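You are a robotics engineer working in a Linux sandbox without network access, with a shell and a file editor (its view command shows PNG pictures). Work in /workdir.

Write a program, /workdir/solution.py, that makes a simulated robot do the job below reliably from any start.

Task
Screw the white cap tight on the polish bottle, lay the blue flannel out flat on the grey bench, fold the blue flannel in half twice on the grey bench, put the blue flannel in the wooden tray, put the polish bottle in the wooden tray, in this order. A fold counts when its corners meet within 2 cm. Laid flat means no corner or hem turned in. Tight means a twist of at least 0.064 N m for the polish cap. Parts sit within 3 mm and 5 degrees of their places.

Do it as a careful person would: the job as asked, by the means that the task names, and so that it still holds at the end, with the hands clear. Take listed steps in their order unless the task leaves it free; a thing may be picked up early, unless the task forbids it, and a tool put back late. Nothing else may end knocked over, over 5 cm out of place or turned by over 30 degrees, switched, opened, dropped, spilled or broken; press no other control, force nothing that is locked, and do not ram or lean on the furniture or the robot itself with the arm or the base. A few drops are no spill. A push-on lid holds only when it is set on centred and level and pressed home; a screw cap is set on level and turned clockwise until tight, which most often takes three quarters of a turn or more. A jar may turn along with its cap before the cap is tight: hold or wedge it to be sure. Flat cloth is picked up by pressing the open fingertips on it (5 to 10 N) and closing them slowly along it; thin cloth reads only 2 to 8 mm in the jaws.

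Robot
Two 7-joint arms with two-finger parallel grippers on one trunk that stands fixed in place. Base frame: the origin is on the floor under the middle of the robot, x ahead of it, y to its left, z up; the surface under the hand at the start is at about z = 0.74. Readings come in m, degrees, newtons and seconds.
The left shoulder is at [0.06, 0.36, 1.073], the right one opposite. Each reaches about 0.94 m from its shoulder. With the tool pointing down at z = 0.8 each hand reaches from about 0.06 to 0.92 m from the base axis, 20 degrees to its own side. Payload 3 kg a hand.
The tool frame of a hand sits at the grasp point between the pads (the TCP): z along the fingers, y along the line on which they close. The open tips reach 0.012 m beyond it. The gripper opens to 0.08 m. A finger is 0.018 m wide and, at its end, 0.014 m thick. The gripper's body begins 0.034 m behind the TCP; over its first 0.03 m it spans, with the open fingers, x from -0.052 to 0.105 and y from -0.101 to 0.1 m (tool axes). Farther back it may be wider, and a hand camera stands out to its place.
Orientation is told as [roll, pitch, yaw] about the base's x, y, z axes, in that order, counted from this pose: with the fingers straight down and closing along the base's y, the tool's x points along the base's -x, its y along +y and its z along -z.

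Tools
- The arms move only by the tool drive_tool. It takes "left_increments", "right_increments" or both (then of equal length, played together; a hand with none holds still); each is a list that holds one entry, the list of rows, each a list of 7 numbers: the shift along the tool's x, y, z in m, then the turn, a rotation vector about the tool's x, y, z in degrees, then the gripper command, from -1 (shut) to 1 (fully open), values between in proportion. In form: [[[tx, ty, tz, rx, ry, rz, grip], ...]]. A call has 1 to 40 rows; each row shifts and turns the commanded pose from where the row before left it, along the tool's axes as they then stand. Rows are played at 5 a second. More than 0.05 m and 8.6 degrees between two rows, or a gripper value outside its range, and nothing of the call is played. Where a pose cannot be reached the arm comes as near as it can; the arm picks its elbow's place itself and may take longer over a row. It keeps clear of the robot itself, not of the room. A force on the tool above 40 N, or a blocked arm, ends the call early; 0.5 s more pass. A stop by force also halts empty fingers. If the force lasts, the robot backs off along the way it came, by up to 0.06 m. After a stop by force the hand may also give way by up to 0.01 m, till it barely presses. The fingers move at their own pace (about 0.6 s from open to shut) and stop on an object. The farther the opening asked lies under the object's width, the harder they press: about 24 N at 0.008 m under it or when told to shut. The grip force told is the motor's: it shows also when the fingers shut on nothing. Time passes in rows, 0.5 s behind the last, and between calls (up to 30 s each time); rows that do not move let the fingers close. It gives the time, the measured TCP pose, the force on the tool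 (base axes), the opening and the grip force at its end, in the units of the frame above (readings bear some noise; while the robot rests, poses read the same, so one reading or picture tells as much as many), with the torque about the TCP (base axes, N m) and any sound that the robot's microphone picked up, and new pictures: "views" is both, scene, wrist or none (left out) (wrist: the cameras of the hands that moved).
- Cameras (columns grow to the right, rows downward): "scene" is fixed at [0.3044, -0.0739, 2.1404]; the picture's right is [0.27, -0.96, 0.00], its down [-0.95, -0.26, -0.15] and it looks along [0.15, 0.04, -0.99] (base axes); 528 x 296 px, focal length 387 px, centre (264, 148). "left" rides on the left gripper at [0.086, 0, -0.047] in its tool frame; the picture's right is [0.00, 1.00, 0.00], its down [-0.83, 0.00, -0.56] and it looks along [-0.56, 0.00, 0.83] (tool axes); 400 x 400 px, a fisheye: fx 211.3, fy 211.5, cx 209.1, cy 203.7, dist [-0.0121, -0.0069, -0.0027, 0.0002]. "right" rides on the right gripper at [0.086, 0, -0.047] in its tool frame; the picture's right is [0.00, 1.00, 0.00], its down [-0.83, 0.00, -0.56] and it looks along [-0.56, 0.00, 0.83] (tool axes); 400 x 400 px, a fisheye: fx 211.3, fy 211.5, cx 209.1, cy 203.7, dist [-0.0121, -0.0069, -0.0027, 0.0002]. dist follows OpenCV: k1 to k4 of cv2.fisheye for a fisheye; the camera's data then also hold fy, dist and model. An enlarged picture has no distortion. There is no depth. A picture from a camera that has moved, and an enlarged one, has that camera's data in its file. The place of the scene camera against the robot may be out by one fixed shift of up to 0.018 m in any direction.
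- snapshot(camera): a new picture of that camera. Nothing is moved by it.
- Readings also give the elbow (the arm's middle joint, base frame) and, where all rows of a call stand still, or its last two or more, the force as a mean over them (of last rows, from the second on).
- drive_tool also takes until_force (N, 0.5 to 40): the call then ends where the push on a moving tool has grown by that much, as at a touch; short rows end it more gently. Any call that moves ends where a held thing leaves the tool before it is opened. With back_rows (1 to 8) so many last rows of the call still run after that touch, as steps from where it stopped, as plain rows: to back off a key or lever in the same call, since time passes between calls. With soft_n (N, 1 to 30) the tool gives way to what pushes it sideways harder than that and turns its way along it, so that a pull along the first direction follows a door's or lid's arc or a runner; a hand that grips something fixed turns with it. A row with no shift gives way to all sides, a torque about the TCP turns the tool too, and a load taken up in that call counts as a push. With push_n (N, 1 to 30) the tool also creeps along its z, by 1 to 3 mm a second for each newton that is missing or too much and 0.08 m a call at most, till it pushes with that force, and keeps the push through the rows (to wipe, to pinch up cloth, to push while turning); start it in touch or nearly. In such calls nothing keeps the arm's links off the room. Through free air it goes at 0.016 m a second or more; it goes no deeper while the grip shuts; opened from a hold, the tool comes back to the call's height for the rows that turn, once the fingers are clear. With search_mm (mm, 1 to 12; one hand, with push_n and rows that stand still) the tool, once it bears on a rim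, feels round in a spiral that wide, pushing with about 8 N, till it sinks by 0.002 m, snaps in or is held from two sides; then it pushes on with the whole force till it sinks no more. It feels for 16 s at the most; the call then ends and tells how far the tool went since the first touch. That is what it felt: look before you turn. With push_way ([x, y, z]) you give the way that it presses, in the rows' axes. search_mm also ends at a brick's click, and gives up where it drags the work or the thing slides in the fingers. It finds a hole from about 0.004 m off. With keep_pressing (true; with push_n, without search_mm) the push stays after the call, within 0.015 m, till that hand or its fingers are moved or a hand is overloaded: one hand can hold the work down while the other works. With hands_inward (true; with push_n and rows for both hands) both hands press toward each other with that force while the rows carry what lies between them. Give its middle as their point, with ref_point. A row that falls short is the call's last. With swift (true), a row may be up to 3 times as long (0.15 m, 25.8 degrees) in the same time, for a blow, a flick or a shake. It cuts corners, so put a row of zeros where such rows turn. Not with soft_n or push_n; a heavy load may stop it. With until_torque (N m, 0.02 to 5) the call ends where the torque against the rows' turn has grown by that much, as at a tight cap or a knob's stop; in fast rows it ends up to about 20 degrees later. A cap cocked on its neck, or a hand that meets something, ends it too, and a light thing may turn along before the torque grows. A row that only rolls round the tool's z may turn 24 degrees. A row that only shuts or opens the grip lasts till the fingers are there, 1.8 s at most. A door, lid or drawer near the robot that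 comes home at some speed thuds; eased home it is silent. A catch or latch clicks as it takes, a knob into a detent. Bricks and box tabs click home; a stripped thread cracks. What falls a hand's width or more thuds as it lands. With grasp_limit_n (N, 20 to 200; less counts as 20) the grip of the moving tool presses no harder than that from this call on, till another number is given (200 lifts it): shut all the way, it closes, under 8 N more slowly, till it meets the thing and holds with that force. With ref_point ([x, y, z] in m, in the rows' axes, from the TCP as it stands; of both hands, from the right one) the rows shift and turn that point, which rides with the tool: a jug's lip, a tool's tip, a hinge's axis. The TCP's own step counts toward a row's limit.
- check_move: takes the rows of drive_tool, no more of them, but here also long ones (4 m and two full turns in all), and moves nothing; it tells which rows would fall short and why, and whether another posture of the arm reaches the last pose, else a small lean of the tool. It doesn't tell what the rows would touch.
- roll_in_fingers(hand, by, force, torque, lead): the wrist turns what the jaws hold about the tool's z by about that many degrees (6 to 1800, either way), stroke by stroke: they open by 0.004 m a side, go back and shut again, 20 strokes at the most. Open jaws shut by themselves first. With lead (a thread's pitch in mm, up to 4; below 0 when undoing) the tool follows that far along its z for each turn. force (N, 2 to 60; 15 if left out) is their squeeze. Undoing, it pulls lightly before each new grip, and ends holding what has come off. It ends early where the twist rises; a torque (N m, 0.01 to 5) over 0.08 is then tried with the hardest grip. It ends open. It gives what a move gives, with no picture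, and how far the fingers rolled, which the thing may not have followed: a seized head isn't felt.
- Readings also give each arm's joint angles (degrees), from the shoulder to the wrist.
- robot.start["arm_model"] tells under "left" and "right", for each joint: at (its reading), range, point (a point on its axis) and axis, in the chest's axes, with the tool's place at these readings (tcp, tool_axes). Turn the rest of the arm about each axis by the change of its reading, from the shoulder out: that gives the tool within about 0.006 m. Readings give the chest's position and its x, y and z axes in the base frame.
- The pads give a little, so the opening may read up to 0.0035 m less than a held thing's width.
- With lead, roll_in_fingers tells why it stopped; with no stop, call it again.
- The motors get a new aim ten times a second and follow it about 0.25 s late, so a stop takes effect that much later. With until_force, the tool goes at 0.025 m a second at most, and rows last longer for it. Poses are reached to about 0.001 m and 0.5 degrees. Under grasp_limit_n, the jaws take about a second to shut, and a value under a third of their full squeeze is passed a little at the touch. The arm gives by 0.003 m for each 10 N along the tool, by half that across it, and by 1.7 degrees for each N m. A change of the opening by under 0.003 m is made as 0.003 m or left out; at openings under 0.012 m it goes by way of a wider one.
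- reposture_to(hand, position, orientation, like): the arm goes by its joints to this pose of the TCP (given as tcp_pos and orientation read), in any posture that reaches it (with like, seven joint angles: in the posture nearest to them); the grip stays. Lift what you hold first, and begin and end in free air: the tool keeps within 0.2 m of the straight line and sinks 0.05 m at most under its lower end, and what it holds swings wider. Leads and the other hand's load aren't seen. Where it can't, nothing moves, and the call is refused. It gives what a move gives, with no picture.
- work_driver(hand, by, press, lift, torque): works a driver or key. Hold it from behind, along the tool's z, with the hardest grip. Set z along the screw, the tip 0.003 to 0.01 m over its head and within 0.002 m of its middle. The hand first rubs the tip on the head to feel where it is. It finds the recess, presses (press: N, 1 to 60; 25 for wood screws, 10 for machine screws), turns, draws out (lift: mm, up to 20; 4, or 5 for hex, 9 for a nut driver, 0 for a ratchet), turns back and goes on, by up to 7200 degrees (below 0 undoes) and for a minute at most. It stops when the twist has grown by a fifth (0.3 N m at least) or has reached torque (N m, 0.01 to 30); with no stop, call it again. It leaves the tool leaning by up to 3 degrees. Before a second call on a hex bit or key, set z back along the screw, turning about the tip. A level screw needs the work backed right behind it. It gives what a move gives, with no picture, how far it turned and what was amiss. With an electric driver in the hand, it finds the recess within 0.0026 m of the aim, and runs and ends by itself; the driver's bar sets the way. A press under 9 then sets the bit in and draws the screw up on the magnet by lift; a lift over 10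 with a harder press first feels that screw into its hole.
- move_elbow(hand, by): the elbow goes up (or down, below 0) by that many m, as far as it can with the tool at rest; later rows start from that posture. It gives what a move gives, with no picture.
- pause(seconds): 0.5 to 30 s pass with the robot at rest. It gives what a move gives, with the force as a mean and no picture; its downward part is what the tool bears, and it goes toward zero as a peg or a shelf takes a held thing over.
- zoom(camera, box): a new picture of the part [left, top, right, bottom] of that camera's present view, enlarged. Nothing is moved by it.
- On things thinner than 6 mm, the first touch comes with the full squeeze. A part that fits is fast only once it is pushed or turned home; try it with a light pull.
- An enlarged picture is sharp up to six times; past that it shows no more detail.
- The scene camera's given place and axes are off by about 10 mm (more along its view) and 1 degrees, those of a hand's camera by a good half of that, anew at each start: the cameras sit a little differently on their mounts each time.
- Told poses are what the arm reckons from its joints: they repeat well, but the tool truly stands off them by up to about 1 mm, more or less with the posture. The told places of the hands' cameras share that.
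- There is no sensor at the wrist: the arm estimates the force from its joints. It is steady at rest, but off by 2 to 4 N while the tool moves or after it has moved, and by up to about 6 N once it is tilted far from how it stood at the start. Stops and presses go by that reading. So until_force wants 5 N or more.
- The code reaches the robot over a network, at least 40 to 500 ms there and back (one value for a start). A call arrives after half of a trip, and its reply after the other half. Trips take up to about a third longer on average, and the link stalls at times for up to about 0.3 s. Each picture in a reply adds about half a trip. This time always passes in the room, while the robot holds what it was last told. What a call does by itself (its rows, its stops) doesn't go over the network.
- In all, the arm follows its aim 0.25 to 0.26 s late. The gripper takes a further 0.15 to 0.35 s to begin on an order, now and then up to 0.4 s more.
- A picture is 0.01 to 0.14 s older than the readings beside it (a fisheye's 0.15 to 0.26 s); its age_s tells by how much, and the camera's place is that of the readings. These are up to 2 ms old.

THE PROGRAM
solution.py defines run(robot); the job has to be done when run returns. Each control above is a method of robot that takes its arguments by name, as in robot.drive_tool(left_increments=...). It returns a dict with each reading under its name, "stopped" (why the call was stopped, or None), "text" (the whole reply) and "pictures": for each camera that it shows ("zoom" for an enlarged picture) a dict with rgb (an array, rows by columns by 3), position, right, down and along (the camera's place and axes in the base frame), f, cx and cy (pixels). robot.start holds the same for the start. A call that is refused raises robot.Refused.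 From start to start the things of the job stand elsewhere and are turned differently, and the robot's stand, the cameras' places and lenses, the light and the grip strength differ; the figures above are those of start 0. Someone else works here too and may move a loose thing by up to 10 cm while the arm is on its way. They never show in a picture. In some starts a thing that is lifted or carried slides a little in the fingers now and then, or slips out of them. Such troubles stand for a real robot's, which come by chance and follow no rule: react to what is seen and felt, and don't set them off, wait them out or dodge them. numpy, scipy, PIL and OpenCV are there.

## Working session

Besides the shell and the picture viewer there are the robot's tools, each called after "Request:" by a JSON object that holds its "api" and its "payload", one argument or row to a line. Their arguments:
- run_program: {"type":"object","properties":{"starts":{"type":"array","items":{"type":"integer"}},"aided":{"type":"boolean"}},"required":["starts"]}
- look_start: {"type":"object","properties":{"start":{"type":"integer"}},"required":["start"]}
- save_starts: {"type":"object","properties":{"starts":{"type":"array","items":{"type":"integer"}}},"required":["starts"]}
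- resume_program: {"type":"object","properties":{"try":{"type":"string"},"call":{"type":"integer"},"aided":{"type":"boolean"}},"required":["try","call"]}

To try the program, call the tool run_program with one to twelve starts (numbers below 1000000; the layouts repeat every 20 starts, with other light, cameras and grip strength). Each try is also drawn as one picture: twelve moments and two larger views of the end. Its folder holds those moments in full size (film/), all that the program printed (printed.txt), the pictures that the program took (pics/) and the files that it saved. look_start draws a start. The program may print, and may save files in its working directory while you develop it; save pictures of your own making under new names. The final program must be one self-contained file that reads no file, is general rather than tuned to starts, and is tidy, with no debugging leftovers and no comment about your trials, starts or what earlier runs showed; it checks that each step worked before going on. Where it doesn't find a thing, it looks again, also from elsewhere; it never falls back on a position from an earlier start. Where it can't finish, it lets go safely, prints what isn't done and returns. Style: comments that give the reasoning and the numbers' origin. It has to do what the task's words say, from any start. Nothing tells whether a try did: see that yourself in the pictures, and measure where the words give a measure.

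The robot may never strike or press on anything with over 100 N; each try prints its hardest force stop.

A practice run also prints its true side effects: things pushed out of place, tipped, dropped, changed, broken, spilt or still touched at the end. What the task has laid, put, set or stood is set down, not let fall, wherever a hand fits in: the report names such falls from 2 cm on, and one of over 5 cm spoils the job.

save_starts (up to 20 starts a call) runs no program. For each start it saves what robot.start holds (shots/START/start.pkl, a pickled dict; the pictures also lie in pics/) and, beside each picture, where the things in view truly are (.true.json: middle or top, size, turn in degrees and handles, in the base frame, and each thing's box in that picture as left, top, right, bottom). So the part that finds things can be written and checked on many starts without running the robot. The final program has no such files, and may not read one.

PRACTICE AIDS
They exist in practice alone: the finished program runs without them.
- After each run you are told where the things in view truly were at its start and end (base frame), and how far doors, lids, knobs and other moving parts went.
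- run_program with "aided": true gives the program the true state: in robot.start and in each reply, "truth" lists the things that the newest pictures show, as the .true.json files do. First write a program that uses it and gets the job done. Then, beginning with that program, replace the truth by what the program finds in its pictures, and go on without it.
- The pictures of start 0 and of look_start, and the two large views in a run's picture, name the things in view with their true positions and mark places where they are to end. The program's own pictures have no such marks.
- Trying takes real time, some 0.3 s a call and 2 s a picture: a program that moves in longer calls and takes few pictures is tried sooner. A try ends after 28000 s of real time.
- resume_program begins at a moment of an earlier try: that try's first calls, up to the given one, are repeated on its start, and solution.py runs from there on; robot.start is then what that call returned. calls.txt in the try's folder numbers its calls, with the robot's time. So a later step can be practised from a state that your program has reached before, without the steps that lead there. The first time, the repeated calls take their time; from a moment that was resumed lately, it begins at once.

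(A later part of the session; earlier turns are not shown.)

Request:
{"api": "run_program", "payload": {
  "starts": [249,274,290,307,324,353,378,392,403,437,456,465],
  "aided": true
}}

```text
start 249: the program ran to its end; ended at 358 s after 184 calls; force stops 1, the hardest at 40 N; side effects: none; picture: runs/033_start249/film.png
truly, at the start (base frame, m): polish bottle middle [0.487, 0.132, 0.792], turned -23.0 degrees; polish cap middle [0.476, 0.044, 0.748], turned -137.0 degrees; blue flannel middle [0.569, -0.316, 0.759], its own corners [[0.478, -0.305, 0.741], [0.571, -0.332, 0.741], [0.723, -0.343, 0.741], [0.52, -0.197, 0.744]], 30% lying open; grey bench top [0.795, 0.168, 0.74], turned -90.0 degrees; care tray top [0.721, 0.029, 0.745], turned -92.0 degrees; white power plug middle [0.513, 0.231, 0.745], turned -168.0 degrees; black power plug middle [0.563, 0.238, 0.745], turned -170.0 degrees; orange patch plug middle [0.463, 0.272, 0.746], turned -160.0 degrees; white power lead middle [0.513, 0.34, 0.742]; blue patch plug middle [0.413, 0.355, 0.746], turned -162.0 degrees; orange patch lead middle [0.463, 0.375, 0.743]; wooden tray middle [0.721, 0.029, 0.752], turned -92.0 degrees; black power lead middle [0.563, 0.39, 0.742]
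truly, at the end (base frame, m): polish bottle middle [0.487, 0.132, 0.792], turned -23.0 degrees; polish cap middle [0.476, 0.044, 0.748], turned -137.0 degrees; blue flannel middle [0.524, -0.174, 0.742], its own corners [[0.485, -0.215, 0.745], [0.747, -0.127, 0.741], [0.477, -0.38, 0.741], [0.315, -0.15, 0.694]], 68% lying open; grey bench top [0.795, 0.168, 0.74], turned -90.0 degrees; care tray top [0.721, 0.029, 0.745], turned -92.0 degrees; wooden tray middle [0.721, 0.029, 0.752], turned -92.0 degrees; blue patch plug middle [0.413, 0.355, 0.746], turned -162.0 degrees; orange patch plug middle [0.463, 0.272, 0.746], turned -160.0 degrees; orange patch lead middle [0.463, 0.375, 0.743]; white power lead middle [0.513, 0.34, 0.742]; orange patch plug middle [0.463, 0.478, 0.746], turned -160.0 degrees; black power lead middle [0.563, 0.39, 0.742]; blue patch lead middle [0.413, 0.535, 0.743]; orange patch plug middle [0.463, 0.592, 0.746], turned -160.0 degrees; pedalboard middle [0.706, 0.535, 0.78], turned -90.0 degrees; yellow wire reel middle [1.145, -0.065, 0.765], turned -90.0 degrees

start 274: the program ran to its end; ended at 243 s after 85 calls; force stops 0; side effects: none; picture: runs/033_start274/film.png
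truly, at the start (base frame, m): polish bottle middle [0.339, -0.012, 0.792], turned -171.0 degrees; polish cap middle [0.35, 0.172, 0.748], turned 135.0 degrees; blue flannel middle [0.538, -0.293, 0.763], its own corners [[0.432, -0.298, 0.742], [0.521, -0.297, 0.741], [0.703, -0.276, 0.741], [0.468, -0.177, 0.741]], 30% lying open; grey bench top [0.695, 0.168, 0.74], turned -90.0 degrees; care tray top [0.559, 0.051, 0.745], turned -82.0 degrees; black power plug middle [0.463, 0.238, 0.745], turned -170.0 degrees; wooden tray middle [0.559, 0.051, 0.752], turned -82.0 degrees; white power plug middle [0.413, 0.231, 0.745], turned -168.0 degrees; white power lead middle [0.413, 0.34, 0.742]; orange patch plug middle [0.363, 0.272, 0.746], turned -160.0 degrees; black power lead middle [0.463, 0.39, 0.742]; orange patch lead middle [0.363, 0.375, 0.743]; white power plug middle [0.413, 0.449, 0.745], turned -167.0 degrees; blue patch plug middle [0.313, 0.355, 0.746], turned -162.0 degrees; pedalboard middle [0.606, 0.535, 0.78], turned -90.0 degrees; orange patch plug middle [0.363, 0.478, 0.746], turned -160.0 degrees
truly, at the end (base frame, m): polish bottle middle [0.339, -0.012, 0.792], turned -171.0 degrees; polish cap middle [0.35, 0.172, 0.748], turned 135.0 degrees; blue flannel middle [0.602, 0.057, 0.751], its own corners [[0.518, -0.039, 0.746], [0.581, -0.051, 0.746], [0.555, -0.052, 0.749], [0.523, -0.04, 0.746]], 28% lying open; grey bench top [0.695, 0.168, 0.74], turned -90.0 degrees; care tray top [0.559, 0.051, 0.745], turned -82.0 degrees; orange patch plug middle [0.363, 0.272, 0.746], turned -160.0 degrees; white power lead middle [0.413, 0.34, 0.742]; orange patch lead middle [0.363, 0.375, 0.743]; blue patch plug middle [0.313, 0.355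, 0.746], turned -162.0 degrees; white power plug middle [0.413, 0.231, 0.745], turned -168.0 degrees; black power lead middle [0.463, 0.39, 0.742]; black power plug middle [0.463, 0.238, 0.745], turned -170.0 degrees; white power plug middle [0.413, 0.449, 0.745], turned -167.0 degrees; orange patch plug middle [0.363, 0.478, 0.746], turned -160.0 degrees; black power plug middle [0.413, 0.528, 0.745], turned -170.0 degrees; blue patch lead middle [0.313, 0.535, 0.743]

start 290: the program ran to its end; ended at 251 s after 100 calls; force stops 0; side effects: none; picture: runs/033_start290/film.png
truly, at the start (base frame, m): polish bottle middle [0.317, 0.033, 0.792], turned -2.0 degrees; polish cap middle [0.322, -0.068, 0.748], turned -65.0 degrees; blue flannel middle [0.526, -0.468, 0.763], its own corners [[0.434, -0.427, 0.75], [0.52, -0.465, 0.741], [0.678, -0.508, 0.741], [0.493, -0.341, 0.741]], 29% lying open; grey bench top [0.695, 0.068, 0.74], turned -90.0 degrees; care tray top [0.544, -0.04, 0.745], turned -93.0 degrees; white power plug middle [0.413, 0.131, 0.745], turned -168.0 degrees; black power plug middle [0.463, 0.138, 0.745], turned -170.0 degrees; orange patch plug middle [0.363, 0.172, 0.746], turned -160.0 degrees; wooden tray middle [0.544, -0.04, 0.752], turned -93.0 degrees; white power lead middle [0.413, 0.24, 0.742]; blue patch plug middle [0.313, 0.255, 0.746], turned -162.0 degrees; orange patch lead middle [0.363, 0.275, 0.743]; black power lead middle [0.463, 0.29, 0.742]
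truly, at the end (base frame, m): polish bottle middle [0.317, 0.033, 0.792], turned -2.0 degrees; polish cap middle [0.322, -0.068, 0.748], turned -65.0 degrees; blue flannel middle [0.562, -0.082, 0.762], its own corners [[0.448, -0.078, 0.746], [0.499, -0.222, 0.741], [0.513, -0.204, 0.741], [0.462, 0.0, 0.753]], 30% lying open; grey bench top [0.695, 0.068, 0.74], turned -90.0 degrees; care tray top [0.544, -0.04, 0.745], turned -93.0 degrees; orange patch plug middle [0.363, 0.378, 0.746], turned -160.0 degrees; white power plug middle [0.413, 0.349, 0.745], turned -167.0 degrees; orange patch lead middle [0.363, 0.275, 0.743]; blue patch plug middle [0.313, 0.255, 0.746], turned -162.0 degrees; black power lead middle [0.463, 0.29, 0.742]; black power plug middle [0.413, 0.428, 0.745], turned -170.0 degrees; white power lead middle [0.413, 0.24, 0.742]; blue patch lead middle [0.313, 0.435, 0.743]; black power plug middle [0.463, 0.442, 0.745], turned -170.0 degrees; orange patch plug middle [0.363, 0.172, 0.746], turned -160.0 degrees; white power plug middle [0.413, 0.131, 0.745], turned -168.0 degrees

start 307: the program ran to its end; ended at 261 s after 101 calls; force stops 0; side effects: none; picture: runs/033_start307/film.png
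truly, at the start (base frame, m): polish bottle middle [0.481, -0.01, 0.792], turned -101.0 degrees; polish cap middle [0.36, 0.113, 0.748], turned 0.0 degrees; blue flannel middle [0.601, -0.403, 0.761], its own corners [[0.482, -0.393, 0.741], [0.585, -0.449, 0.741], [0.736, -0.438, 0.741], [0.574, -0.265, 0.741]], 28% lying open; grey bench top [0.745, 0.118, 0.74], turned -90.0 degrees; care tray top [0.717, 0.012, 0.745], turned -79.0 degrees; black power plug middle [0.513, 0.188, 0.745], turned -170.0 degrees; white power plug middle [0.463, 0.181, 0.745], turned -168.0 degrees; orange patch plug middle [0.413, 0.222, 0.746], turned -160.0 degrees; white power lead middle [0.463, 0.29, 0.742]; black power lead middle [0.513, 0.34, 0.742]; orange patch lead middle [0.413, 0.325, 0.743]; blue patch plug middle [0.363, 0.305, 0.746], turned -162.0 degrees; wooden tray middle [0.717, 0.012, 0.752], turned -79.0 degrees; white power plug middle [0.463, 0.399, 0.745], turned -167.0 degrees; orange patch plug middle [0.413, 0.428, 0.746], turned -160.0 degrees
truly, at the end (base frame, m): polish bottle middle [0.481, -0.01, 0.792], turned -101.0 degrees; polish cap middle [0.36, 0.113, 0.748], turned 0.0 degrees; blue flannel middle [0.707, 0.008, 0.756], its own corners [[0.671, -0.109, 0.747], [0.75, -0.077, 0.775], [0.695, -0.066, 0.746], [0.566, -0.004, 0.758]], 33% lying open; grey bench top [0.745, 0.118, 0.74], turned -90.0 degrees; care tray top [0.717, 0.012, 0.745], turned -79.0 degrees; blue patch plug middle [0.363, 0.305, 0.746], turned -162.0 degrees; orange patch lead middle [0.413, 0.325, 0.743]; orange patch plug middle [0.413, 0.428, 0.746], turned -160.0 degrees; white power lead middle [0.463, 0.29, 0.742]; orange patch plug middle [0.413, 0.222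, 0.746], turned -160.0 degrees; white power plug middle [0.463, 0.399, 0.745], turned -167.0 degrees; black power lead middle [0.513, 0.34, 0.742]; blue patch lead middle [0.363, 0.485, 0.743]; black power plug middle [0.463, 0.478, 0.745], turned -170.0 degrees; white power plug middle [0.463, 0.181, 0.745], turned -168.0 degrees; black power plug middle [0.513, 0.188, 0.745], turned -170.0 degrees

start 324: the program ran to its end; ended at 210 s after 85 calls; force stops 0; side effects: none; picture: runs/033_start324/film.png
truly, at the start (base frame, m): polish bottle middle [0.369, -0.093, 0.792], turned 57.0 degrees; polish cap middle [0.367, -0.018, 0.748], turned -88.0 degrees; blue flannel middle [0.528, -0.339, 0.76], its own corners [[0.443, -0.304, 0.741], [0.52, -0.339, 0.741], [0.641, -0.416, 0.741], [0.529, -0.196, 0.742]], 27% lying open; grey bench top [0.745, 0.118, 0.74], turned -90.0 degrees; care tray top [0.617, -0.018, 0.745], turned -87.0 degrees; black power plug middle [0.513, 0.188, 0.745], turned -170.0 degrees; white power plug middle [0.463, 0.181, 0.745], turned -168.0 degrees; wooden tray middle [0.617, -0.018, 0.752], turned -87.0 degrees; orange patch plug middle [0.413, 0.222, 0.746], turned -160.0 degrees; white power lead middle [0.463, 0.29, 0.742]; black power lead middle [0.513, 0.34, 0.742]; orange patch lead middle [0.413, 0.325, 0.743]
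truly, at the end (base frame, m): polish bottle middle [0.371, -0.054, 0.792], turned 63.0 degrees; polish cap middle [0.367, -0.018, 0.748], turned -88.0 degrees; blue flannel middle [0.563, -0.015, 0.753], its own corners [[0.474, -0.107, 0.746], [0.529, -0.111, 0.746], [0.497, -0.104, 0.746], [0.478, -0.093, 0.746]], 26% lying open; grey bench top [0.745, 0.118, 0.74], turned -90.0 degrees; care tray top [0.617, -0.018, 0.745], turned -87.0 degrees; blue patch plug middle [0.363, 0.305, 0.746], turned -162.0 degrees; orange patch lead middle [0.413, 0.325, 0.743]; orange patch plug middle [0.413, 0.428, 0.746], turned -160.0 degrees; white power lead middle [0.463, 0.29, 0.742]; orange patch plug middle [0.413, 0.222, 0.746], turned -160.0 degrees; white power plug middle [0.463, 0.399, 0.745], turned -167.0 degrees; black power lead middle [0.513, 0.34, 0.742]; blue patch lead middle [0.363, 0.485, 0.743]; black power plug middle [0.463, 0.478, 0.745], turned -170.0 degrees; white power plug middle [0.463, 0.181, 0.745], turned -168.0 degrees; black power plug middle [0.513, 0.188, 0.745], turned -170.0 degrees

start 353: the program ran to its end; ended at 232 s after 93 calls; force stops 0; side effects: none; picture: runs/033_start353/film.png
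truly, at the start (base frame, m): polish bottle middle [0.458, 0.246, 0.792], turned 60.0 degrees; polish cap middle [0.438, -0.029, 0.748], turned 97.0 degrees; blue flannel middle [0.611, -0.255, 0.762], its own corners [[0.509, -0.25, 0.741], [0.598, -0.299, 0.741], [0.744, -0.275, 0.742], [0.568, -0.139, 0.742]], 26% lying open; grey bench top [0.845, 0.218, 0.74], turned -90.0 degrees; care tray top [0.723, 0.083, 0.745], turned -85.0 degrees; black power plug middle [0.613, 0.288, 0.745], turned -170.0 degrees; white power plug middle [0.563, 0.281, 0.745], turned -168.0 degrees; orange patch plug middle [0.513, 0.322, 0.746], turned -160.0 degrees; white power lead middle [0.563, 0.39, 0.742]; black power lead middle [0.613, 0.44, 0.742]; orange patch lead middle [0.513, 0.425, 0.743]; blue patch plug middle [0.463, 0.405, 0.746], turned -162.0 degrees; wooden tray middle [0.723, 0.083, 0.752], turned -85.0 degrees; white power plug middle [0.563, 0.499, 0.745], turned -167.0 degrees; orange patch plug middle [0.513, 0.528, 0.746], turned -160.0 degrees
truly, at the end (base frame, m): polish bottle middle [0.458, 0.246, 0.792], turned 60.0 degrees; polish cap middle [0.506, 0.012, 0.748], turned -82.0 degrees; blue flannel middle [0.683, 0.049, 0.756], its own corners [[0.575, 0.001, 0.763], [0.773, -0.031, 0.741], [0.761, -0.08, 0.741], [0.58, -0.002, 0.746]], 31% lying open; grey bench top [0.845, 0.218, 0.74], turned -90.0 degrees; care tray top [0.723, 0.083, 0.745], turned -85.0 degrees; blue patch plug middle [0.463, 0.405, 0.746], turned -162.0 degrees; orange patch plug middle [0.513, 0.322, 0.746], turned -160.0 degrees; orange patch lead middle [0.513, 0.425, 0.743]; white power plug middle [0.563, 0.281, 0.745], turned -168.0 degrees; white power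 lead middle [0.563, 0.39, 0.742]; orange patch plug middle [0.513, 0.528, 0.746], turned -160.0 degrees; black power plug middle [0.613, 0.288, 0.745], turned -170.0 degrees; white power plug middle [0.563, 0.499, 0.745], turned -167.0 degrees; black power lead middle [0.613, 0.44, 0.742]; blue patch lead middle [0.463, 0.585, 0.743]; wooden tray middle [0.723, 0.083, 0.752], turned -85.0 degrees

start 378: the program ran to its end; ended at 204 s after 106 calls; force stops 0; side effects: care flannel is still touched; picture: runs/033_start378/film.png
truly, at the start (base frame, m): polish bottle middle [0.486, 0.027, 0.792], turned 107.0 degrees; polish cap middle [0.472, 0.155, 0.748], turned -35.0 degrees; blue flannel middle [0.658, -0.278, 0.761], its own corners [[0.556, -0.258, 0.741], [0.629, -0.322, 0.745], [0.807, -0.307, 0.741], [0.613, -0.149, 0.741]], 30% lying open; grey bench top [0.795, 0.168, 0.74], turned -90.0 degrees; care tray top [0.728, 0.034, 0.745], turned -92.0 degrees; white power plug middle [0.513, 0.231, 0.745], turned -168.0 degrees; black power plug middle [0.563, 0.238, 0.745], turned -170.0 degrees; orange patch plug middle [0.463, 0.272, 0.746], turned -160.0 degrees; white power lead middle [0.513, 0.34, 0.742]; orange patch lead middle [0.463, 0.375, 0.743]; black power lead middle [0.563, 0.39, 0.742]; blue patch plug middle [0.413, 0.355, 0.746], turned -162.0 degrees; wooden tray middle [0.728, 0.034, 0.752], turned -92.0 degrees
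truly, at the end (base frame, m): polish bottle middle [0.486, 0.027, 0.792], turned 107.0 degrees; polish cap middle [0.472, 0.155, 0.748], turned -35.0 degrees; blue flannel middle [0.55, -0.379, 0.757], its own corners [[0.458, -0.46, 0.756], [0.729, -0.428, 0.76], [0.519, -0.28, 0.741], [0.391, -0.427, 0.741]], 33% lying open; grey bench top [0.795, 0.168, 0.74], turned -90.0 degrees; care tray top [0.73, 0.035, 0.745], turned -91.0 degrees; tailpiece middle [0.725, -0.715, 0.747], turned -94.0 degrees; pickup ring middle [0.845, -0.698, 0.744], turned -87.0 degrees; saddle bridge middle [0.725, -0.78, 0.746], turned -85.0 degrees; silver pickup middle [0.96, -0.7, 0.752], turned -93.0 degrees; pickup ring middle [0.845, -0.778, 0.744], turned -92.0 degrees; string stock case middle [1.125, -0.325, 0.8], turned -96.0 degrees; black pickup middle [0.96, -0.775, 0.752], turned -86.0 degrees; wooden tray middle [0.73, 0.035, 0.752], turned -91.0 degrees

start 392: the program crashed; ended at 148 s after 73 calls; force stops 0; side effects: none; picture: runs/033_start392/film.png
truly, at the start (base frame, m): polish bottle middle [0.501, 0.05, 0.792], turned -123.0 degrees; polish cap middle [0.529, -0.101, 0.748], turned -112.0 degrees; blue flannel middle [0.675, -0.376, 0.76], its own corners [[0.578, -0.386, 0.741], [0.66, -0.435, 0.752], [0.844, -0.366, 0.741], [0.605, -0.249, 0.741]], 31% lying open; grey bench top [0.845, 0.118, 0.74], turned -90.0 degrees; care tray top [0.751, 0.013, 0.745], turned -85.0 degrees; white power plug middle [0.563, 0.181, 0.745], turned -168.0 degrees; black power plug middle [0.613, 0.188, 0.745], turned -170.0 degrees; orange patch plug middle [0.513, 0.222, 0.746], turned -160.0 degrees; white power lead middle [0.563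, 0.29, 0.742]; blue patch plug middle [0.463, 0.305, 0.746], turned -162.0 degrees; orange patch lead middle [0.513, 0.325, 0.743]; wooden tray middle [0.751, 0.013, 0.752], turned -85.0 degrees; black power lead middle [0.613, 0.34, 0.742]; white power plug middle [0.563, 0.399, 0.745], turned -167.0 degrees; orange patch plug middle [0.513, 0.428, 0.746], turned -160.0 degrees
truly, at the end (base frame, m): polish bottle middle [0.501, 0.05, 0.792], turned -123.0 degrees; polish cap middle [0.529, -0.101, 0.748], turned -112.0 degrees; blue flannel middle [0.662, -0.283, 0.741], its own corners [[0.463, -0.125, 0.741], [0.464, -0.44, 0.741], [0.86, -0.44, 0.745], [0.825, -0.156, 0.741]], 100% lying open; grey bench top [0.845, 0.118, 0.74], turned -90.0 degrees; care tray top [0.751, 0.013, 0.745], turned -85.0 degrees; blue patch lead middle [0.463, 0.485, 0.743]; black power lead middle [0.613, 0.34, 0.742]
Traceback (most recent call last):
  File "solution.py", line 1097, in run
    sheet=F.spread(6); F.fold_once(sheet); sheet=Sheet(F.look()); cloth('fold1')
  File "solution.py", line 888, in spread
    self.turn_out(sheet, int(np.argmax(tucks)))
    ~~~~~~~~~~~~~^^^^^^^^^^^^^^^^^^^^^^^^^^^^^^
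  File "solution.py", line 851, in turn_out
    self.rub(hand, goal + way * (2 * gap + 0.022), goal + way * (4 * gap + 0.035))
    ~~~~~~~~^^^^^^^^^^^^^^^^^^^^^^^^^^^^^^^^^^^^^^^^^^^^^^^^^^^^^^^^^^^^^^^^^^^^^^
  File "solution.py", line 838, in rub
    q = pose(start, 0.768, yaw, max((r[4:] for r in leans), key=np.linalg.norm))
                                ~~~^^^^^^^^^^^^^^^^^^^^^^^^^^^^^^^^^^^^^^^^^^^^
  File "solution.py", line 838, in <genexpr>
    q = pose(start, 0.768, yaw, max((r[4:] for r in leans), key=np.linalg.norm))
                                     ~^^^^
TypeError: 'NoneType' object is not subscriptable

start 403: the program crashed; ended at 99 s after 49 calls; force stops 0; side effects: none; picture: runs/033_start403/film.png
truly, at the start (base frame, m): polish bottle middle [0.44, 0.304, 0.792], turned -131.0 degrees; polish cap middle [0.459, -0.03, 0.748], turned -88.0 degrees; blue flannel middle [0.628, -0.258, 0.763], its own corners [[0.536, -0.249, 0.741], [0.633, -0.281, 0.741], [0.773, -0.258, 0.741], [0.571, -0.128, 0.742]], 29% lying open; grey bench top [0.845, 0.218, 0.74], turned -90.0 degrees; care tray top [0.712, 0.104, 0.745], turned -87.0 degrees; white power plug middle [0.563, 0.281, 0.745], turned -168.0 degrees; black power plug middle [0.613, 0.288, 0.745], turned -170.0 degrees; orange patch plug middle [0.513, 0.322, 0.746], turned -160.0 degrees; white power lead middle [0.563, 0.39, 0.742]; orange patch lead middle [0.513, 0.425, 0.743]; blue patch plug middle [0.463, 0.405, 0.746], turned -162.0 degrees; black power lead middle [0.613, 0.44, 0.742]; wooden tray middle [0.712, 0.104, 0.752], turned -87.0 degrees; white power plug middle [0.563, 0.499, 0.745], turned -167.0 degrees; orange patch plug middle [0.513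, 0.528, 0.746], turned -160.0 degrees; black power plug middle [0.563, 0.578, 0.745], turned -170.0 degrees
truly, at the end (base frame, m): polish bottle middle [0.44, 0.304, 0.792], turned -131.0 degrees; polish cap middle [0.467, -0.015, 0.748], turned -62.0 degrees; blue flannel middle [0.638, -0.216, 0.741], its own corners [[0.448, -0.046, 0.741], [0.433, -0.359, 0.741], [0.827, -0.385, 0.746], [0.837, -0.081, 0.741]], 99% lying open; grey bench top [0.845, 0.218, 0.74], turned -90.0 degrees; care tray top [0.712, 0.104, 0.745], turned -87.0 degrees; blue patch plug middle [0.463, 0.405, 0.746], turned -162.0 degrees; orange patch plug middle [0.513, 0.322, 0.746], turned -160.0 degrees; orange patch lead middle [0.513, 0.425, 0.743]; white power plug middle [0.563, 0.281, 0.745], turned -168.0 degrees; white power lead middle [0.563, 0.39, 0.742]; orange patch plug middle [0.513, 0.528, 0.746], turned -160.0 degrees; black power plug middle [0.613, 0.288, 0.745], turned -170.0 degrees; black power lead middle [0.613, 0.44, 0.742]; blue patch lead middle [0.463, 0.585, 0.743]; black power plug middle [0.563, 0.578, 0.745], turned -170.0 degrees; orange patch plug middle [0.513, 0.642, 0.746], turned -160.0 degrees
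Traceback (most recent call last):
  File "solution.py", line 1097, in run
    sheet=F.spread(6); F.fold_once(sheet); sheet=Sheet(F.look()); cloth('fold1')
  File "solution.py", line 888, in spread
    self.turn_out(sheet, int(np.argmax(tucks)))
    ~~~~~~~~~~~~~^^^^^^^^^^^^^^^^^^^^^^^^^^^^^^
  File "solution.py", line 851, in turn_out
    self.rub(hand, goal + way * (2 * gap + 0.022), goal + way * (4 * gap + 0.035))
    ~~~~~~~~^^^^^^^^^^^^^^^^^^^^^^^^^^^^^^^^^^^^^^^^^^^^^^^^^^^^^^^^^^^^^^^^^^^^^^
  File "solution.py", line 838, in rub
    q = pose(start, 0.768, yaw, max((r[4:] for r in leans), key=np.linalg.norm))
                                ~~~^^^^^^^^^^^^^^^^^^^^^^^^^^^^^^^^^^^^^^^^^^^^
  File "solution.py", line 838, in <genexpr>
    q = pose(start, 0.768, yaw, max((r[4:] for r in leans), key=np.linalg.norm))
                                     ~^^^^
TypeError: 'NoneType' object is not subscriptable

start 437: the program ran to its end; ended at 204 s after 83 calls; force stops 0; side effects: none; picture: runs/033_start437/film.png
truly, at the start (base frame, m): polish bottle middle [0.34, 0.04, 0.792], turned -111.0 degrees; polish cap middle [0.374, -0.279, 0.748], turned -169.0 degrees; blue flannel middle [0.497, -0.388, 0.76], its own corners [[0.417, -0.354, 0.741], [0.493, -0.399, 0.741], [0.645, -0.44, 0.741], [0.486, -0.247, 0.744]], 30% lying open; grey bench top [0.695, 0.068, 0.74], turned -90.0 degrees; care tray top [0.634, -0.026, 0.745], turned -91.0 degrees; wooden tray middle [0.634, -0.026, 0.752], turned -91.0 degrees; black power plug middle [0.463, 0.138, 0.745], turned -170.0 degrees; white power plug middle [0.413, 0.131, 0.745], turned -168.0 degrees; orange patch plug middle [0.363, 0.172, 0.746], turned -160.0 degrees; white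 power lead middle [0.413, 0.24, 0.742]; black power lead middle [0.463, 0.29, 0.742]
truly, at the end (base frame, m): polish bottle middle [0.34, 0.04, 0.792], turned -111.0 degrees; polish cap middle [0.536, -0.153, 0.748], turned 148.0 degrees; blue flannel middle [0.601, -0.018, 0.754], its own corners [[0.519, -0.112, 0.746], [0.611, -0.139, 0.776], [0.492, -0.034, 0.755], [0.485, -0.063, 0.746]], 30% lying open; grey bench top [0.695, 0.068, 0.74], turned -90.0 degrees; care tray top [0.634, -0.025, 0.745], turned -91.0 degrees; orange patch plug middle [0.363, 0.378, 0.746], turned -160.0 degrees; white power plug middle [0.413, 0.349, 0.745], turned -167.0 degrees; orange patch lead middle [0.363, 0.275, 0.743]; blue patch plug middle [0.313, 0.255, 0.746], turned -162.0 degrees; black power lead middle [0.463, 0.29, 0.742]; black power plug middle [0.413, 0.428, 0.745], turned -170.0 degrees; white power lead middle [0.413, 0.24, 0.742]; blue patch lead middle [0.313, 0.435, 0.743]; black power plug middle [0.463, 0.442, 0.745], turned -170.0 degrees; orange patch plug middle [0.363, 0.172, 0.746], turned -160.0 degrees; orange patch plug middle [0.363, 0.492, 0.746], turned -160.0 degrees

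start 456: the program crashed; ended at 188 s after 89 calls; force stops 0; side effects: none; picture: runs/033_start456/film.png
truly, at the start (base frame, m): polish bottle middle [0.49, 0.028, 0.792], turned -33.0 degrees; polish cap middle [0.463, -0.165, 0.748], turned 167.0 degrees; blue flannel middle [0.707, -0.456, 0.761], its own corners [[0.611, -0.439, 0.741], [0.69, -0.506, 0.741], [0.854, -0.495, 0.741], [0.699, -0.363, 0.741]], 30% lying open; grey bench top [0.845, 0.018, 0.74], turned -90.0 degrees; care tray top [0.701, -0.092, 0.745], turned -92.0 degrees; orange patch plug middle [0.513, 0.122, 0.746], turned -160.0 degrees; white power plug middle [0.563, 0.081, 0.745], turned -168.0 degrees; white power lead middle [0.563, 0.19, 0.742]; black power plug middle [0.613, 0.088, 0.745], turned -170.0 degrees; orange patch lead middle [0.513, 0.225, 0.743]; blue patch plug middle [0.463, 0.205, 0.746], turned -162.0 degrees; black power lead middle [0.613, 0.24, 0.742]; white power plug middle [0.563, 0.299, 0.745], turned -167.0 degrees; orange patch plug middle [0.513, 0.328, 0.746], turned -160.0 degrees; black power plug middle [0.563, 0.378, 0.745], turned -170.0 degrees; blue patch lead middle [0.463, 0.385, 0.743]
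truly, at the end (base frame, m): polish bottle middle [0.49, 0.028, 0.792], turned -33.0 degrees; polish cap middle [0.463, -0.165, 0.748], turned 167.0 degrees; blue flannel middle [0.677, -0.376, 0.741], its own corners [[0.498, -0.197, 0.746], [0.462, -0.506, 0.741], [0.852, -0.555, 0.746], [0.853, -0.267, 0.743]], 100% lying open; grey bench top [0.845, 0.018, 0.74], turned -90.0 degrees; care tray top [0.701, -0.092, 0.745], turned -92.0 degrees; blue patch lead middle [0.463, 0.385, 0.743]; orange patch plug middle [0.513, 0.328, 0.746], turned -160.0 degrees; blue patch plug middle [0.463, 0.205, 0.746], turned -162.0 degrees; orange patch lead middle [0.513, 0.225, 0.743]; orange patch plug middle [0.513, 0.442, 0.746], turned -160.0 degrees; white power lead middle [0.563, 0.19, 0.742]; orange patch plug middle [0.513, 0.122, 0.746], turned -160.0 degrees; blue patch plug middle [0.463, 0.565, 0.746], turned -162.0 degrees; black power plug middle [0.613, 0.392, 0.745], turned -170.0 degrees; black power lead middle [0.613, 0.24, 0.742]; orange patch lead middle [0.513, 0.545, 0.743]
Traceback (most recent call last):
  File "solution.py", line 1097, in run
    sheet=F.spread(6); F.fold_once(sheet); sheet=Sheet(F.look()); cloth('fold1')
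  File "solution.py", line 888, in spread
    self.turn_out(sheet, int(np.argmax(tucks)))
    ~~~~~~~~~~~~~^^^^^^^^^^^^^^^^^^^^^^^^^^^^^^
  File "solution.py", line 851, in turn_out
    self.rub(hand, goal + way * (2 * gap + 0.022), goal + way * (4 * gap + 0.035))
    ~~~~~~~~^^^^^^^^^^^^^^^^^^^^^^^^^^^^^^^^^^^^^^^^^^^^^^^^^^^^^^^^^^^^^^^^^^^^^^
  File "solution.py", line 838, in rub
    q = pose(start, 0.768, yaw, max((r[4:] for r in leans), key=np.linalg.norm))
                                ~~~^^^^^^^^^^^^^^^^^^^^^^^^^^^^^^^^^^^^^^^^^^^^
  File "solution.py", line 838, in <genexpr>
    q = pose(start, 0.768, yaw, max((r[4:] for r in leans), key=np.linalg.norm))
                                     ~^^^^
TypeError: 'NoneType' object is not subscriptable

start 465: the program ran to its end; ended at 223 s after 87 calls; force stops 0; side effects: none; picture: runs/033_start465/film.png
truly, at the start (base frame, m): polish bottle middle [0.4, 0.237, 0.792], turned 36.0 degrees; polish cap middle [0.41, 0.013, 0.748], turned 6.0 degrees; blue flannel middle [0.506, -0.22, 0.761], its own corners [[0.414, -0.228, 0.741], [0.495, -0.26, 0.741], [0.653, -0.213, 0.742], [0.443, -0.087, 0.741]], 26% lying open; grey bench top [0.695, 0.268, 0.74], turned -90.0 degrees; care tray top [0.633, 0.154, 0.745], turned -90.0 degrees; black power plug middle [0.463, 0.338, 0.745], turned -170.0 degrees; white power plug middle [0.413, 0.331, 0.745], turned -168.0 degrees; orange patch plug middle [0.363, 0.372, 0.746], turned -160.0 degrees; wooden tray middle [0.633, 0.154, 0.752], turned -90.0 degrees; white power lead middle [0.413, 0.44, 0.742]; black power lead middle [0.463, 0.49, 0.742]; orange patch lead middle [0.363, 0.475, 0.743]; blue patch plug middle [0.313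, 0.455, 0.746], turned -162.0 degrees; string stock case middle [1.025, -0.225, 0.8], turned -96.0 degrees
truly, at the end (base frame, m): polish bottle middle [0.4, 0.237, 0.792], turned 36.0 degrees; polish cap middle [0.434, 0.023, 0.748], turned 42.0 degrees; blue flannel middle [0.682, 0.153, 0.754], its own corners [[0.568, 0.073, 0.746], [0.701, 0.043, 0.769], [0.676, 0.055, 0.746], [0.597, 0.072, 0.746]], 30% lying open; grey bench top [0.695, 0.268, 0.74], turned -90.0 degrees; care tray top [0.633, 0.155, 0.745], turned -90.0 degrees; white power plug middle [0.413, 0.331, 0.745], turned -168.0 degrees; orange patch plug middle [0.363, 0.372, 0.746], turned -160.0 degrees; black power plug middle [0.463, 0.338, 0.745], turned -170.0 degrees; white power lead middle [0.413, 0.44, 0.742]; orange patch lead middle [0.363, 0.475, 0.743]; black power lead middle [0.463, 0.49, 0.742]; white power plug middle [0.413, 0.549, 0.745], turned -167.0 degrees; orange patch plug middle [0.363, 0.578, 0.746], turned -160.0 degrees; wooden tray middle [0.633, 0.155, 0.752], turned -90.0 degrees; black power plug middle [0.413, 0.628, 0.745], turned -170.0 degrees; blue patch lead middle [0.313, 0.635, 0.743]
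```

```bash
cd /workdir; python3 dev/st.py '033*' 'look|flat|fold|scoop|pinch|hang|down|half|tray' 'mount|variant' | cut -c1-130
```

```text
== 033_start249
  # variant {'drag': 0.04, 'off': 0.0, 'span2': 0.045, 'lean': 28, 'tilt': 6.5, 'zt': 0.818} 0.4159999999999999
 look    0.3 top70 z1,1,1,4 0-3 (-42,-108) 1-2 (-152,11) w80.0
 look    0.3 top66 z1,1,9,4 0-3 (-49,-123) 1-2 (-169,14) w33.6
 look    0.45 top46 z2,5,1,1 0-3 (-99,-319) 1-2 (144,-230) w34.2
 look    0.54 top35 z10,11,2,1 0-3 (-39,-337) 1-2 (210,-314) w33.9
 look    0.73 top28 z7,3,1,8 sides 146 381 270 365 w34.5
 look    0.68 top29 z4,1,1,-51 0-3 (164,-63) 1-2 (265,256) w33.9
  FAILED stopped in row 1 (right hand): the held thing left the tool; the commanded pose is now the measured one
== 033_start274
  # variant {'drag': 0.08, 'off': 0.0, 'span2': 0.045, 'lean': 28, 'tilt': 6.5, 'zt': 0.818} 0.36
 look    0.3 top75 z2,1,1,1 0-3 (-36,-121) 1-2 (-182,-21) w80.1
 look    1.0 top7 z1,1,7,1 sides 312 391 307 394 w34.3
 flat    1.0 top7 z1,1,7,1 sides 312 391 307 394 w34.3
  # mount [1.9, -1.1, 1.7, 5.5, 7.0, -6.3] 2.8 [[3.0, -1.0], [-4.0, 4.0], [-4.0, -3.0], [-3.0, 3.0]]
 hang    0.09 top222 z33,42,20,28 0-3 (-5,-3) 1-2 (-2,-5) w2.8 w2.8
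 down    0.48 top29 z1,3,1,1 0-3 (3,-10) 1-2 (7,25) w2.8 w2.8
 fold1   0.51 top15 z1,3,2,1 0-3 (3,-10) 1-2 (8,24) w29.7
 scoop   0.46 top36 z1,3,2,1 0-3 (8,-7) 1-2 (9,22) w8.0
 pinch   0.43 top31 z1,3,1,1 0-3 (5,-7) 1-2 (6,23) w3.8
 hang    0.12 top186 z63,51,51,47 (5,-5) (62,22) (30,1) at (479,-307) MAX 65 w3.8 w7.3
 down    0.25 top34 z2,1,3,1 (-4,-3) (51,17) (32,-1) at (611,-288) MAX 58 w3.8 w7.3
 fold2   0.27 top35 z2,1,4,1 (-4,-4) (51,16) (32,-2) at (612,-292) MAX 58 w30.4
 scoop   0.24 top51 z2,1,5,1 (-2,-1) (50,14) (31,-3) at (617,-298) MAX 54 w4.2
 half    0.21 top99 z2,1,4,1 (-2,-1) (54,-1) (31,-10) at (558,-160) MAX 56 w4.2
 down    0.24 top52 z6,6,9,6 (-5,1) (58,-11) (32,-12) at (523,-40) MAX 64 w4.2
 tray    0.28 top36 z6,6,9,6 (-5,1) (58,-11) (32,-12) at (523,-40) MAX 64 w30.4
== 033_start290
  # variant {'drag': 0.04, 'off': 0.0, 'span2': 0.035, 'lean': 28, 'tilt': 6.5, 'zt': 0.818} 0.36
 look    0.29 top77 z10,1,1,1 0-3 (-59,-86) 1-2 (-158,43) w80.0
 look    0.45 top61 z1,1,1,1 0-3 (62,-193) 1-2 (-159,-96) w33.9
 look    0.99 top7 z5,1,5,1 sides 314 391 305 390 w34.2
 flat    0.99 top7 z5,1,5,1 sides 314 391 305 390 w34.2
  # mount [-9.3, -3.0, 4.7, 2.4, -3.3, 0.5] 3.4 [[-1.0, -3.0], [-2.0, 3.0], [3.0, 3.0], [-4.0, 11.0]]
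 hang    0.08 top223 z32,22,25,31 0-3 (-14,-11) 1-2 (-7,-13) w2.9 w2.3
 down    0.48 top29 z1,2,1,1 0-3 (-10,-7) 1-2 (-11,-9) w2.9 w2.3
 fold1   0.5 top18 z1,2,1,1 0-3 (-10,-7) 1-2 (-11,-9) w30.2
 scoop   0.47 top32 z1,1,2,1 0-3 (-3,-13) 1-2 (-26,-10) w2.9
 pinch   0.45 top33 z1,2,3,1 0-3 (-3,-11) 1-2 (-23,-9) w3.5
 hang    0.14 top185 z30,62,1,1 (20,-73) (79,-103) (61,7) at (413,-291) MAX 143 w3.5 w2.9
 down    0.29 top36 z1,1,1,21 (16,-86) (117,-137) (14,-5) at (486,-274) MAX 181 w3.5 w2.9
 fold2   0.31 top38 z1,1,1,21 (17,-86) (121,-137) (14,-4) at (482,-276) MAX 183 w29.9
 scoop   0.28 top55 z1,1,1,25 (13,-78) (124,-132) (10,-7) at (482,-283) MAX 182 w8.1
 half    0.25 top97 z1,1,1,24 0-3 (6,-59) 1-2 (149,-106) w8.1
 down    0.27 top55 z6,1,1,20 (-19,-78) (31,-224) (45,-206) at (468,2) MAX 226 w8.1
 tray    0.3 top53 z6,1,1,13 (-14,-78) (37,-222) (51,-204) at (462,0) MAX 225 w36.0
== 033_start307
  # variant {'drag': 0.08, 'off': 0.0, 'span2': 0.035, 'lean': 28, 'tilt': 6.5, 'zt': 0.818} 0.3819999999999999
 look    0.28 top66 z1,1,1,1 0-3 (-92,-128) 1-2 (-151,-11) w79.9
 look    0.5 top64 z2,1,1,1 0-3 (-16,-219) 1-2 (-168,-176) w34.0
 look    0.99 top8 z1,1,7,1 sides 313 393 303 390 w33.7
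 flat    0.99 top8 z1,1,7,1 sides 313 393 303 390 w33.7
  # mount [-4.6, -4.6, 3.9, 12.8, 5.0, -4.1] 5.0 [[2.0, -2.0], [-4.0, 2.0], [-1.0, -1.0], [-1.0, 11.0]]
 hang    0.09 top223 z32,31,26,29 0-3 (-15,-13) 1-2 (-11,-5) w2.4 w2.4
 down    0.49 top29 z1,1,1,1 0-3 (-11,-14) 1-2 (-10,-5) w2.4 w2.4
 fold1   0.51 top18 z1,1,1,1 0-3 (-11,-14) 1-2 (-10,-5) w30.6
 scoop   0.48 top35 z1,1,1,3 0-3 (-3,-15) 1-2 (-14,-6) w2.4
 pinch   0.46 top28 z1,3,1,1 0-3 (-4,-12) 1-2 (-14,-3) w2.4
 hang    0.19 top183 z54,54,2,8 (60,-142) (87,-135) (160,-5) at (453,-246) MAX 177 w2.4 w2.4
 down    0.34 top40 z1,12,1,8 (107,-148) (171,-149) (173,-30) at (502,-208) MAX 226 w2.4 w2.4
 fold2   0.35 top40 z1,11,1,7 (108,-150) (172,-152) (173,-31) at (502,-208) MAX 229 w30.3
 scoop   0.33 top53 z1,12,1,5 (99,-159) (167,-167) (167,-49) at (508,-204) MAX 236 w4.1
 half    0.3 top97 z1,16,1,1 (118,-117) (194,-115) (159,-34) at (541,-130) MAX 226 w4.1
 down    0.31 top51 z7,35,6,19 (104,-105) (183,-74) (128,-63) at (567,-3) MAX 198 w4.1
 tray    0.33 top53 z7,35,6,18 (105,-105) (184,-73) (129,-62) at (566,-4) MAX 198 w30.3
== 033_start324
  # variant {'drag': 0.04, 'off': 0.0, 'span2': 0.045, 'lean': 34, 'tilt': 6.5, 'zt': 0.818} 0.36
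 look    0.27 top67 z1,1,1,2 (-86,-108) (-9,-143) (112,-220) at (529,-196) MAX 246 w79.9
 look    0.98 top14 z1,1,13,2 sides 314 390 292 392 w34.3
 flat    0.98 top14 z1,1,13,2 sides 314 390 292 392 w34.3
  # mount [2.9, 2.3, -8.7, 5.4, 11.5, 1.2] 4.6 [[-3.0, -4.0], [-2.0, 2.0], [-3.0, -4.0], [-8.0, 13.0]]
 hang    0.08 top220 z43,40,32,31 0-3 (-15,-1) 1-2 (-9,-4) w3.0 w2.6
 down    0.47 top29 z4,5,4,1 0-3 (-16,12) 1-2 (-6,6) w3.0 w2.6
 fold1   0.51 top15 z1,5,4,1 0-3 (-15,13) 1-2 (-7,6) w29.7
 scoop   0.47 top36 z1,4,1,1 0-3 (-12,9) 1-2 (-7,6) w9.6
 pinch   0.43 top38 z1,4,3,1 0-3 (-12,11) 1-2 (-7,5) w4.0
 hang    0.1 top186 z54,53,37,63 (-6,9) (30,12) (25,14) at (464,-376) MAX 38 w3.6 w9.2
 down    0.25 top38 z16,1,1,1 (-22,-2) (49,-16) (17,-14) at (536,-344) MAX 73 w3.6 w9.2
 fold2   0.26 top33 z15,1,1,1 (-21,-2) (47,-14) (16,-13) at (536,-345) MAX 70 w30.4
 scoop   0.23 top46 z7,1,1,1 (-11,-3) (54,-19) (22,-17) at (529,-346) MAX 67 w7.3
 half    0.2 top92 z2,1,1,1 (-9,-4) (49,-19) (18,-13) at (499,-215) MAX 59 w7.3
 down    0.22 top46 z6,6,6,6 (-4,-15) (51,-19) (19,-12) at (478,-92) MAX 55 w7.3
 tray    0.26 top39 z6,6,6,6 (-4,-14) (51,-18) (19,-11) at (478,-93) MAX 55 w36.0
== 033_start353
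  # variant {'drag': 0.08, 'off': 0.0, 'span2': 0.045, 'lean': 34, 'tilt': 6.5, 'zt': 0.818} 0.43
 look    0.26 top68 z1,1,2,2 (-59,-111) (30,-160) (176,-136) at (568,-139) MAX 236 w79.9
 look    0.96 top17 z1,-1,6,2 sides 313 393 306 373 w33.6
 look    0.98 top15 z1,1,6,2 sides 310 392 308 386 w79.9
 flat    0.98 top15 z1,1,6,2 sides 310 392 308 386 w79.9
  # mount [1.5, 3.3, -6.5, 2.9, 1.5, -6.9] 15.6 [[1.0, -14.0], [-1.0, -1.0], [3.0, -1.0], [3.0, 2.0]]
 hang    0.09 top222 z31,27,26,28 0-3 (-12,-20) 1-2 (-6,-13) w2.4 w2.6
 down    0.49 top28 z2,1,1,1 0-3 (-9,-4) 1-2 (-6,-7) w2.4 w2.6
 fold1   0.5 top16 z2,1,1,1 0-3 (-9,-4) 1-2 (-6,-7) w29.5
 scoop   0.46 top37 z2,2,1,1 0-3 (-8,-5) 1-2 (-1,-2) w2.9
 pinch   0.44 top36 z2,2,1,1 0-3 (-10,-3) 1-2 (0,-2) w3.6
 hang    0.12 top183 z65,66,63,59 (-5,-13) (91,10) (88,14) at (515,-287) MAX 98 w3.8 w2.9
 down    0.27 top40 z3,1,2,1 (-3,-12) (129,-1) (59,-32) at (638,-247) MAX 132 w3.8 w2.9
 fold2   0.28 top38 z3,1,3,1 (-5,-12) (129,0) (59,-32) at (638,-248) MAX 134 w30.0
 scoop   0.25 top43 z3,1,2,1 (-6,-10) (129,3) (61,-31) at (638,-255) MAX 135 w3.6
 half    0.26 top82 z2,1,2,1 (-10,0) (179,-36) (126,-89) at (600,-130) MAX 192 w3.6
 down    0.28 top47 z24,1,1,6 (-5,3) (193,-29) (179,-81) at (580,-2) MAX 203 w3.6
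 tray    0.31 top46 z23,1,1,6 (-5,3) (193,-29) (181,-78) at (580,-2) MAX 204 w30.0
== 033_start378
  # variant {'drag': 0.04, 'off': 0.0, 'span2': 0.045, 'lean': 28, 'tilt': 6.5, 'zt': 0.828} 0.4179999999999999
 look    0.3 top71 z1,5,1,1 0-3 (-57,-109) 1-2 (-178,-15) w79.9
 look    0.38 top56 z1,7,1,1 0-3 (32,-129) 1-2 (-187,-112) w33.8
 look    0.94 top20 z1,1,15,2 sides 313 372 300 385 w33.5
 look    0.35 top49 z14,1,1,1 0-3 (69,-30) 1-2 (250,-164) w33.5
  FAILED stopped in row 1 (left hand): the held thing left the tool; the commanded pose is now the measured one
== 033_start392
  # variant {'drag': 0.08, 'off': 0.0, 'span2': 0.045, 'lean': 28, 'tilt': 6.5, 'zt': 0.828} 0.43
 look    0.31 top60 z1,12,1,1 0-3 (-27,-137) 1-2 (-184,-69) w80.0
 look    0.58 top56 z1,8,1,1 0-3 (102,-239) 1-2 (-108,-297) w34.2
 look    0.86 top14 z-63,-59,5,1 sides 308 356 289 303 w33.6
 look    1.0 top14 z1,1,6,1 sides 313 396 287 360 w79.3
 look    1.0 top11 z1,1,5,1 sides 315 396 286 363 w0.0
== 033_start403
  # variant {'drag': 0.04, 'off': 0.0, 'span2': 0.035, 'lean': 28, 'tilt': 6.5, 'zt': 0.828} 0.43
 look    0.29 top75 z1,1,1,2 (-35,-121) (62,-153) (202,-130) at (571,-128) MAX 240 w80.1
 look    0.99 top11 z1,1,7,1 sides 314 395 302 386 w33.9
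 look    0.99 top10 z1,1,6,1 sides 313 394 304 390 w80.1
== 033_start437
  # variant {'drag': 0.08, 'off': 0.0, 'span2': 0.035, 'lean': 28, 'tilt': 6.5, 'zt': 0.828} 0.36
 look    0.3 top78 z1,1,1,4 0-3 (-69,-107) 1-2 (-152,41) w80.0
 look    0.97 top18 z1,1,6,4 sides 312 394 305 384 w33.6
 flat    0.97 top18 z1,1,6,4 sides 312 394 305 384 w33.6
  # mount [1.4, -2.4, -4.6, -4.8, 3.8, -7.2] 3.6 [[1.0, -5.0], [-3.0, 5.0], [-1.0, -0.0], [-7.0, 7.0]]
 hang    0.09 top222 z31,25,26,27 0-3 (-17,-3) 1-2 (-11,-10) w2.6 w2.4
 down    0.49 top29 z1,4,3,1 0-3 (-13,-5) 1-2 (-12,-6) w2.8 w2.4
 fold1   0.5 top20 z1,5,4,1 0-3 (-13,-5) 1-2 (-12,-6) w30.4
 scoop   0.48 top36 z4,4,3,1 0-3 (-5,-10) 1-2 (-21,-8) w2.8
 pinch   0.46 top29 z6,3,3,1 0-3 (-4,-8) 1-2 (-22,-7) w3.8
 hang    0.16 top198 z68,80,1,1 (-48,-74) (50,-85) (49,17) at (394,-290) MAX 148 w3.8 w2.8
 down    0.29 top32 z1,1,15,1 (30,-86) (106,-124) (36,22) at (474,-272) MAX 163 w4.0 w2.8
 fold2   0.3 top31 z1,1,14,1 (30,-85) (107,-124) (37,22) at (472,-273) MAX 163 w29.8
 scoop   0.27 top57 z1,1,12,1 (22,-88) (104,-135) (37,18) at (469,-267) MAX 170 w5.0
 half    0.25 top111 z1,1,2,2 (32,-51) (124,-88) (8,26) at (488,-192) MAX 162 w5.0
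 down    0.27 top58 z6,36,16,6 (33,-50) (125,-80) (7,28) at (485,-60) MAX 161 w5.0
 tray    0.3 top40 z6,36,15,6 (34,-49) (126,-76) (7,29) at (485,-63) MAX 160 w35.6
== 033_start456
  # variant {'drag': 0.04, 'off': 0.0, 'span2': 0.045, 'lean': 34, 'tilt': 6.5, 'zt': 0.828} 0.43
 look    0.3 top61 z1,1,1,1 (-88,-76) (-9,-143) (155,-132) at (699,-363) MAX 249 w80.0
 look    0.44 top60 z1,7,1,3 0-3 (110,-177) 1-2 (-38,-236) w34.0
 look    0.62 top11 z-162,-144,7,1 0-3 (-196,10) 1-2 (-252,-2) w33.6
 look    0.98 top11 z5,1,6,8 sides 311 393 283 356 w80.0
 look    1.0 top10 z5,1,6,3 sides 314 392 287 362 w0.0
 look    1.0 top10 z6,1,6,3 sides 311 393 288 361 w0.0
== 033_start465
  # variant {'drag': 0.08, 'off': 0.0, 'span2': 0.045, 'lean': 34, 'tilt': 6.5, 'zt': 0.828} 0.36
 look    0.26 top79 z1,1,2,1 (-29,-141) (52,-173) (210,-126) at (443,-87) MAX 244 w79.9
 look    0.98 top11 z1,1,1,1 sides 314 394 302 393 w34.2
 flat    0.98 top11 z1,1,1,1 sides 314 394 302 393 w34.2
  # mount [-7.0, 3.0, 6.2, -1.1, -4.9, 2.8] 7.8 [[2.0, -3.0], [-4.0, 1.0], [-5.0, -2.0], [-6.0, 9.0]]
 hang    0.09 top221 z35,29,23,28 0-3 (-18,-6) 1-2 (-12,-2) w2.2 w2.2
 down    0.49 top29 z1,1,1,1 0-3 (-12,-9) 1-2 (-12,-6) w2.2 w2.2
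 fold1   0.5 top18 z1,1,1,1 0-3 (-12,-10) 1-2 (-12,-6) w30.2
 scoop   0.44 top36 z1,1,1,1 0-3 (-7,-12) 1-2 (-14,-5) w2.9
 pinch   0.42 top39 z1,1,1,1 0-3 (-7,-14) 1-2 (-13,-8) w2.2
 hang    0.15 top202 z67,102,75,67 (7,-17) (84,-23) (103,-6) at (489,-181) MAX 103 w2.2 w2.9
 down    0.26 top44 z1,1,1,1 (-28,3) (113,6) (42,-19) at (644,-178) MAX 141 w2.2 w2.9
 fold2   0.28 top38 z1,1,2,1 (-33,4) (115,6) (40,-18) at (642,-182) MAX 148 w29.9
 scoop   0.25 top53 z1,1,1,1 (-35,6) (118,2) (40,-18) at (636,-185) MAX 153 w4.3
 half    0.23 top107 z1,1,1,1 (-34,6) (123,0) (43,-18) at (627,-54) MAX 157 w4.3
 down    0.26 top52 z6,29,6,6 (-29,1) (104,-30) (79,-18) at (597,73) MAX 138 w4.3
 tray    0.3 top40 z6,29,6,6 (-29,1) (104,-29) (79,-17) at (597,72) MAX 138 w29.9
```

```bash
cd /workdir; python3 dev/keeps.py 6 250 look '033_start274@-3:' '033_start290@-3:' '033_start307@-3:' '033_start324@-3:' '033_start353@-3:' '033_start437@-3:' '033_start465@-3:'
```

```text
(no output)
```

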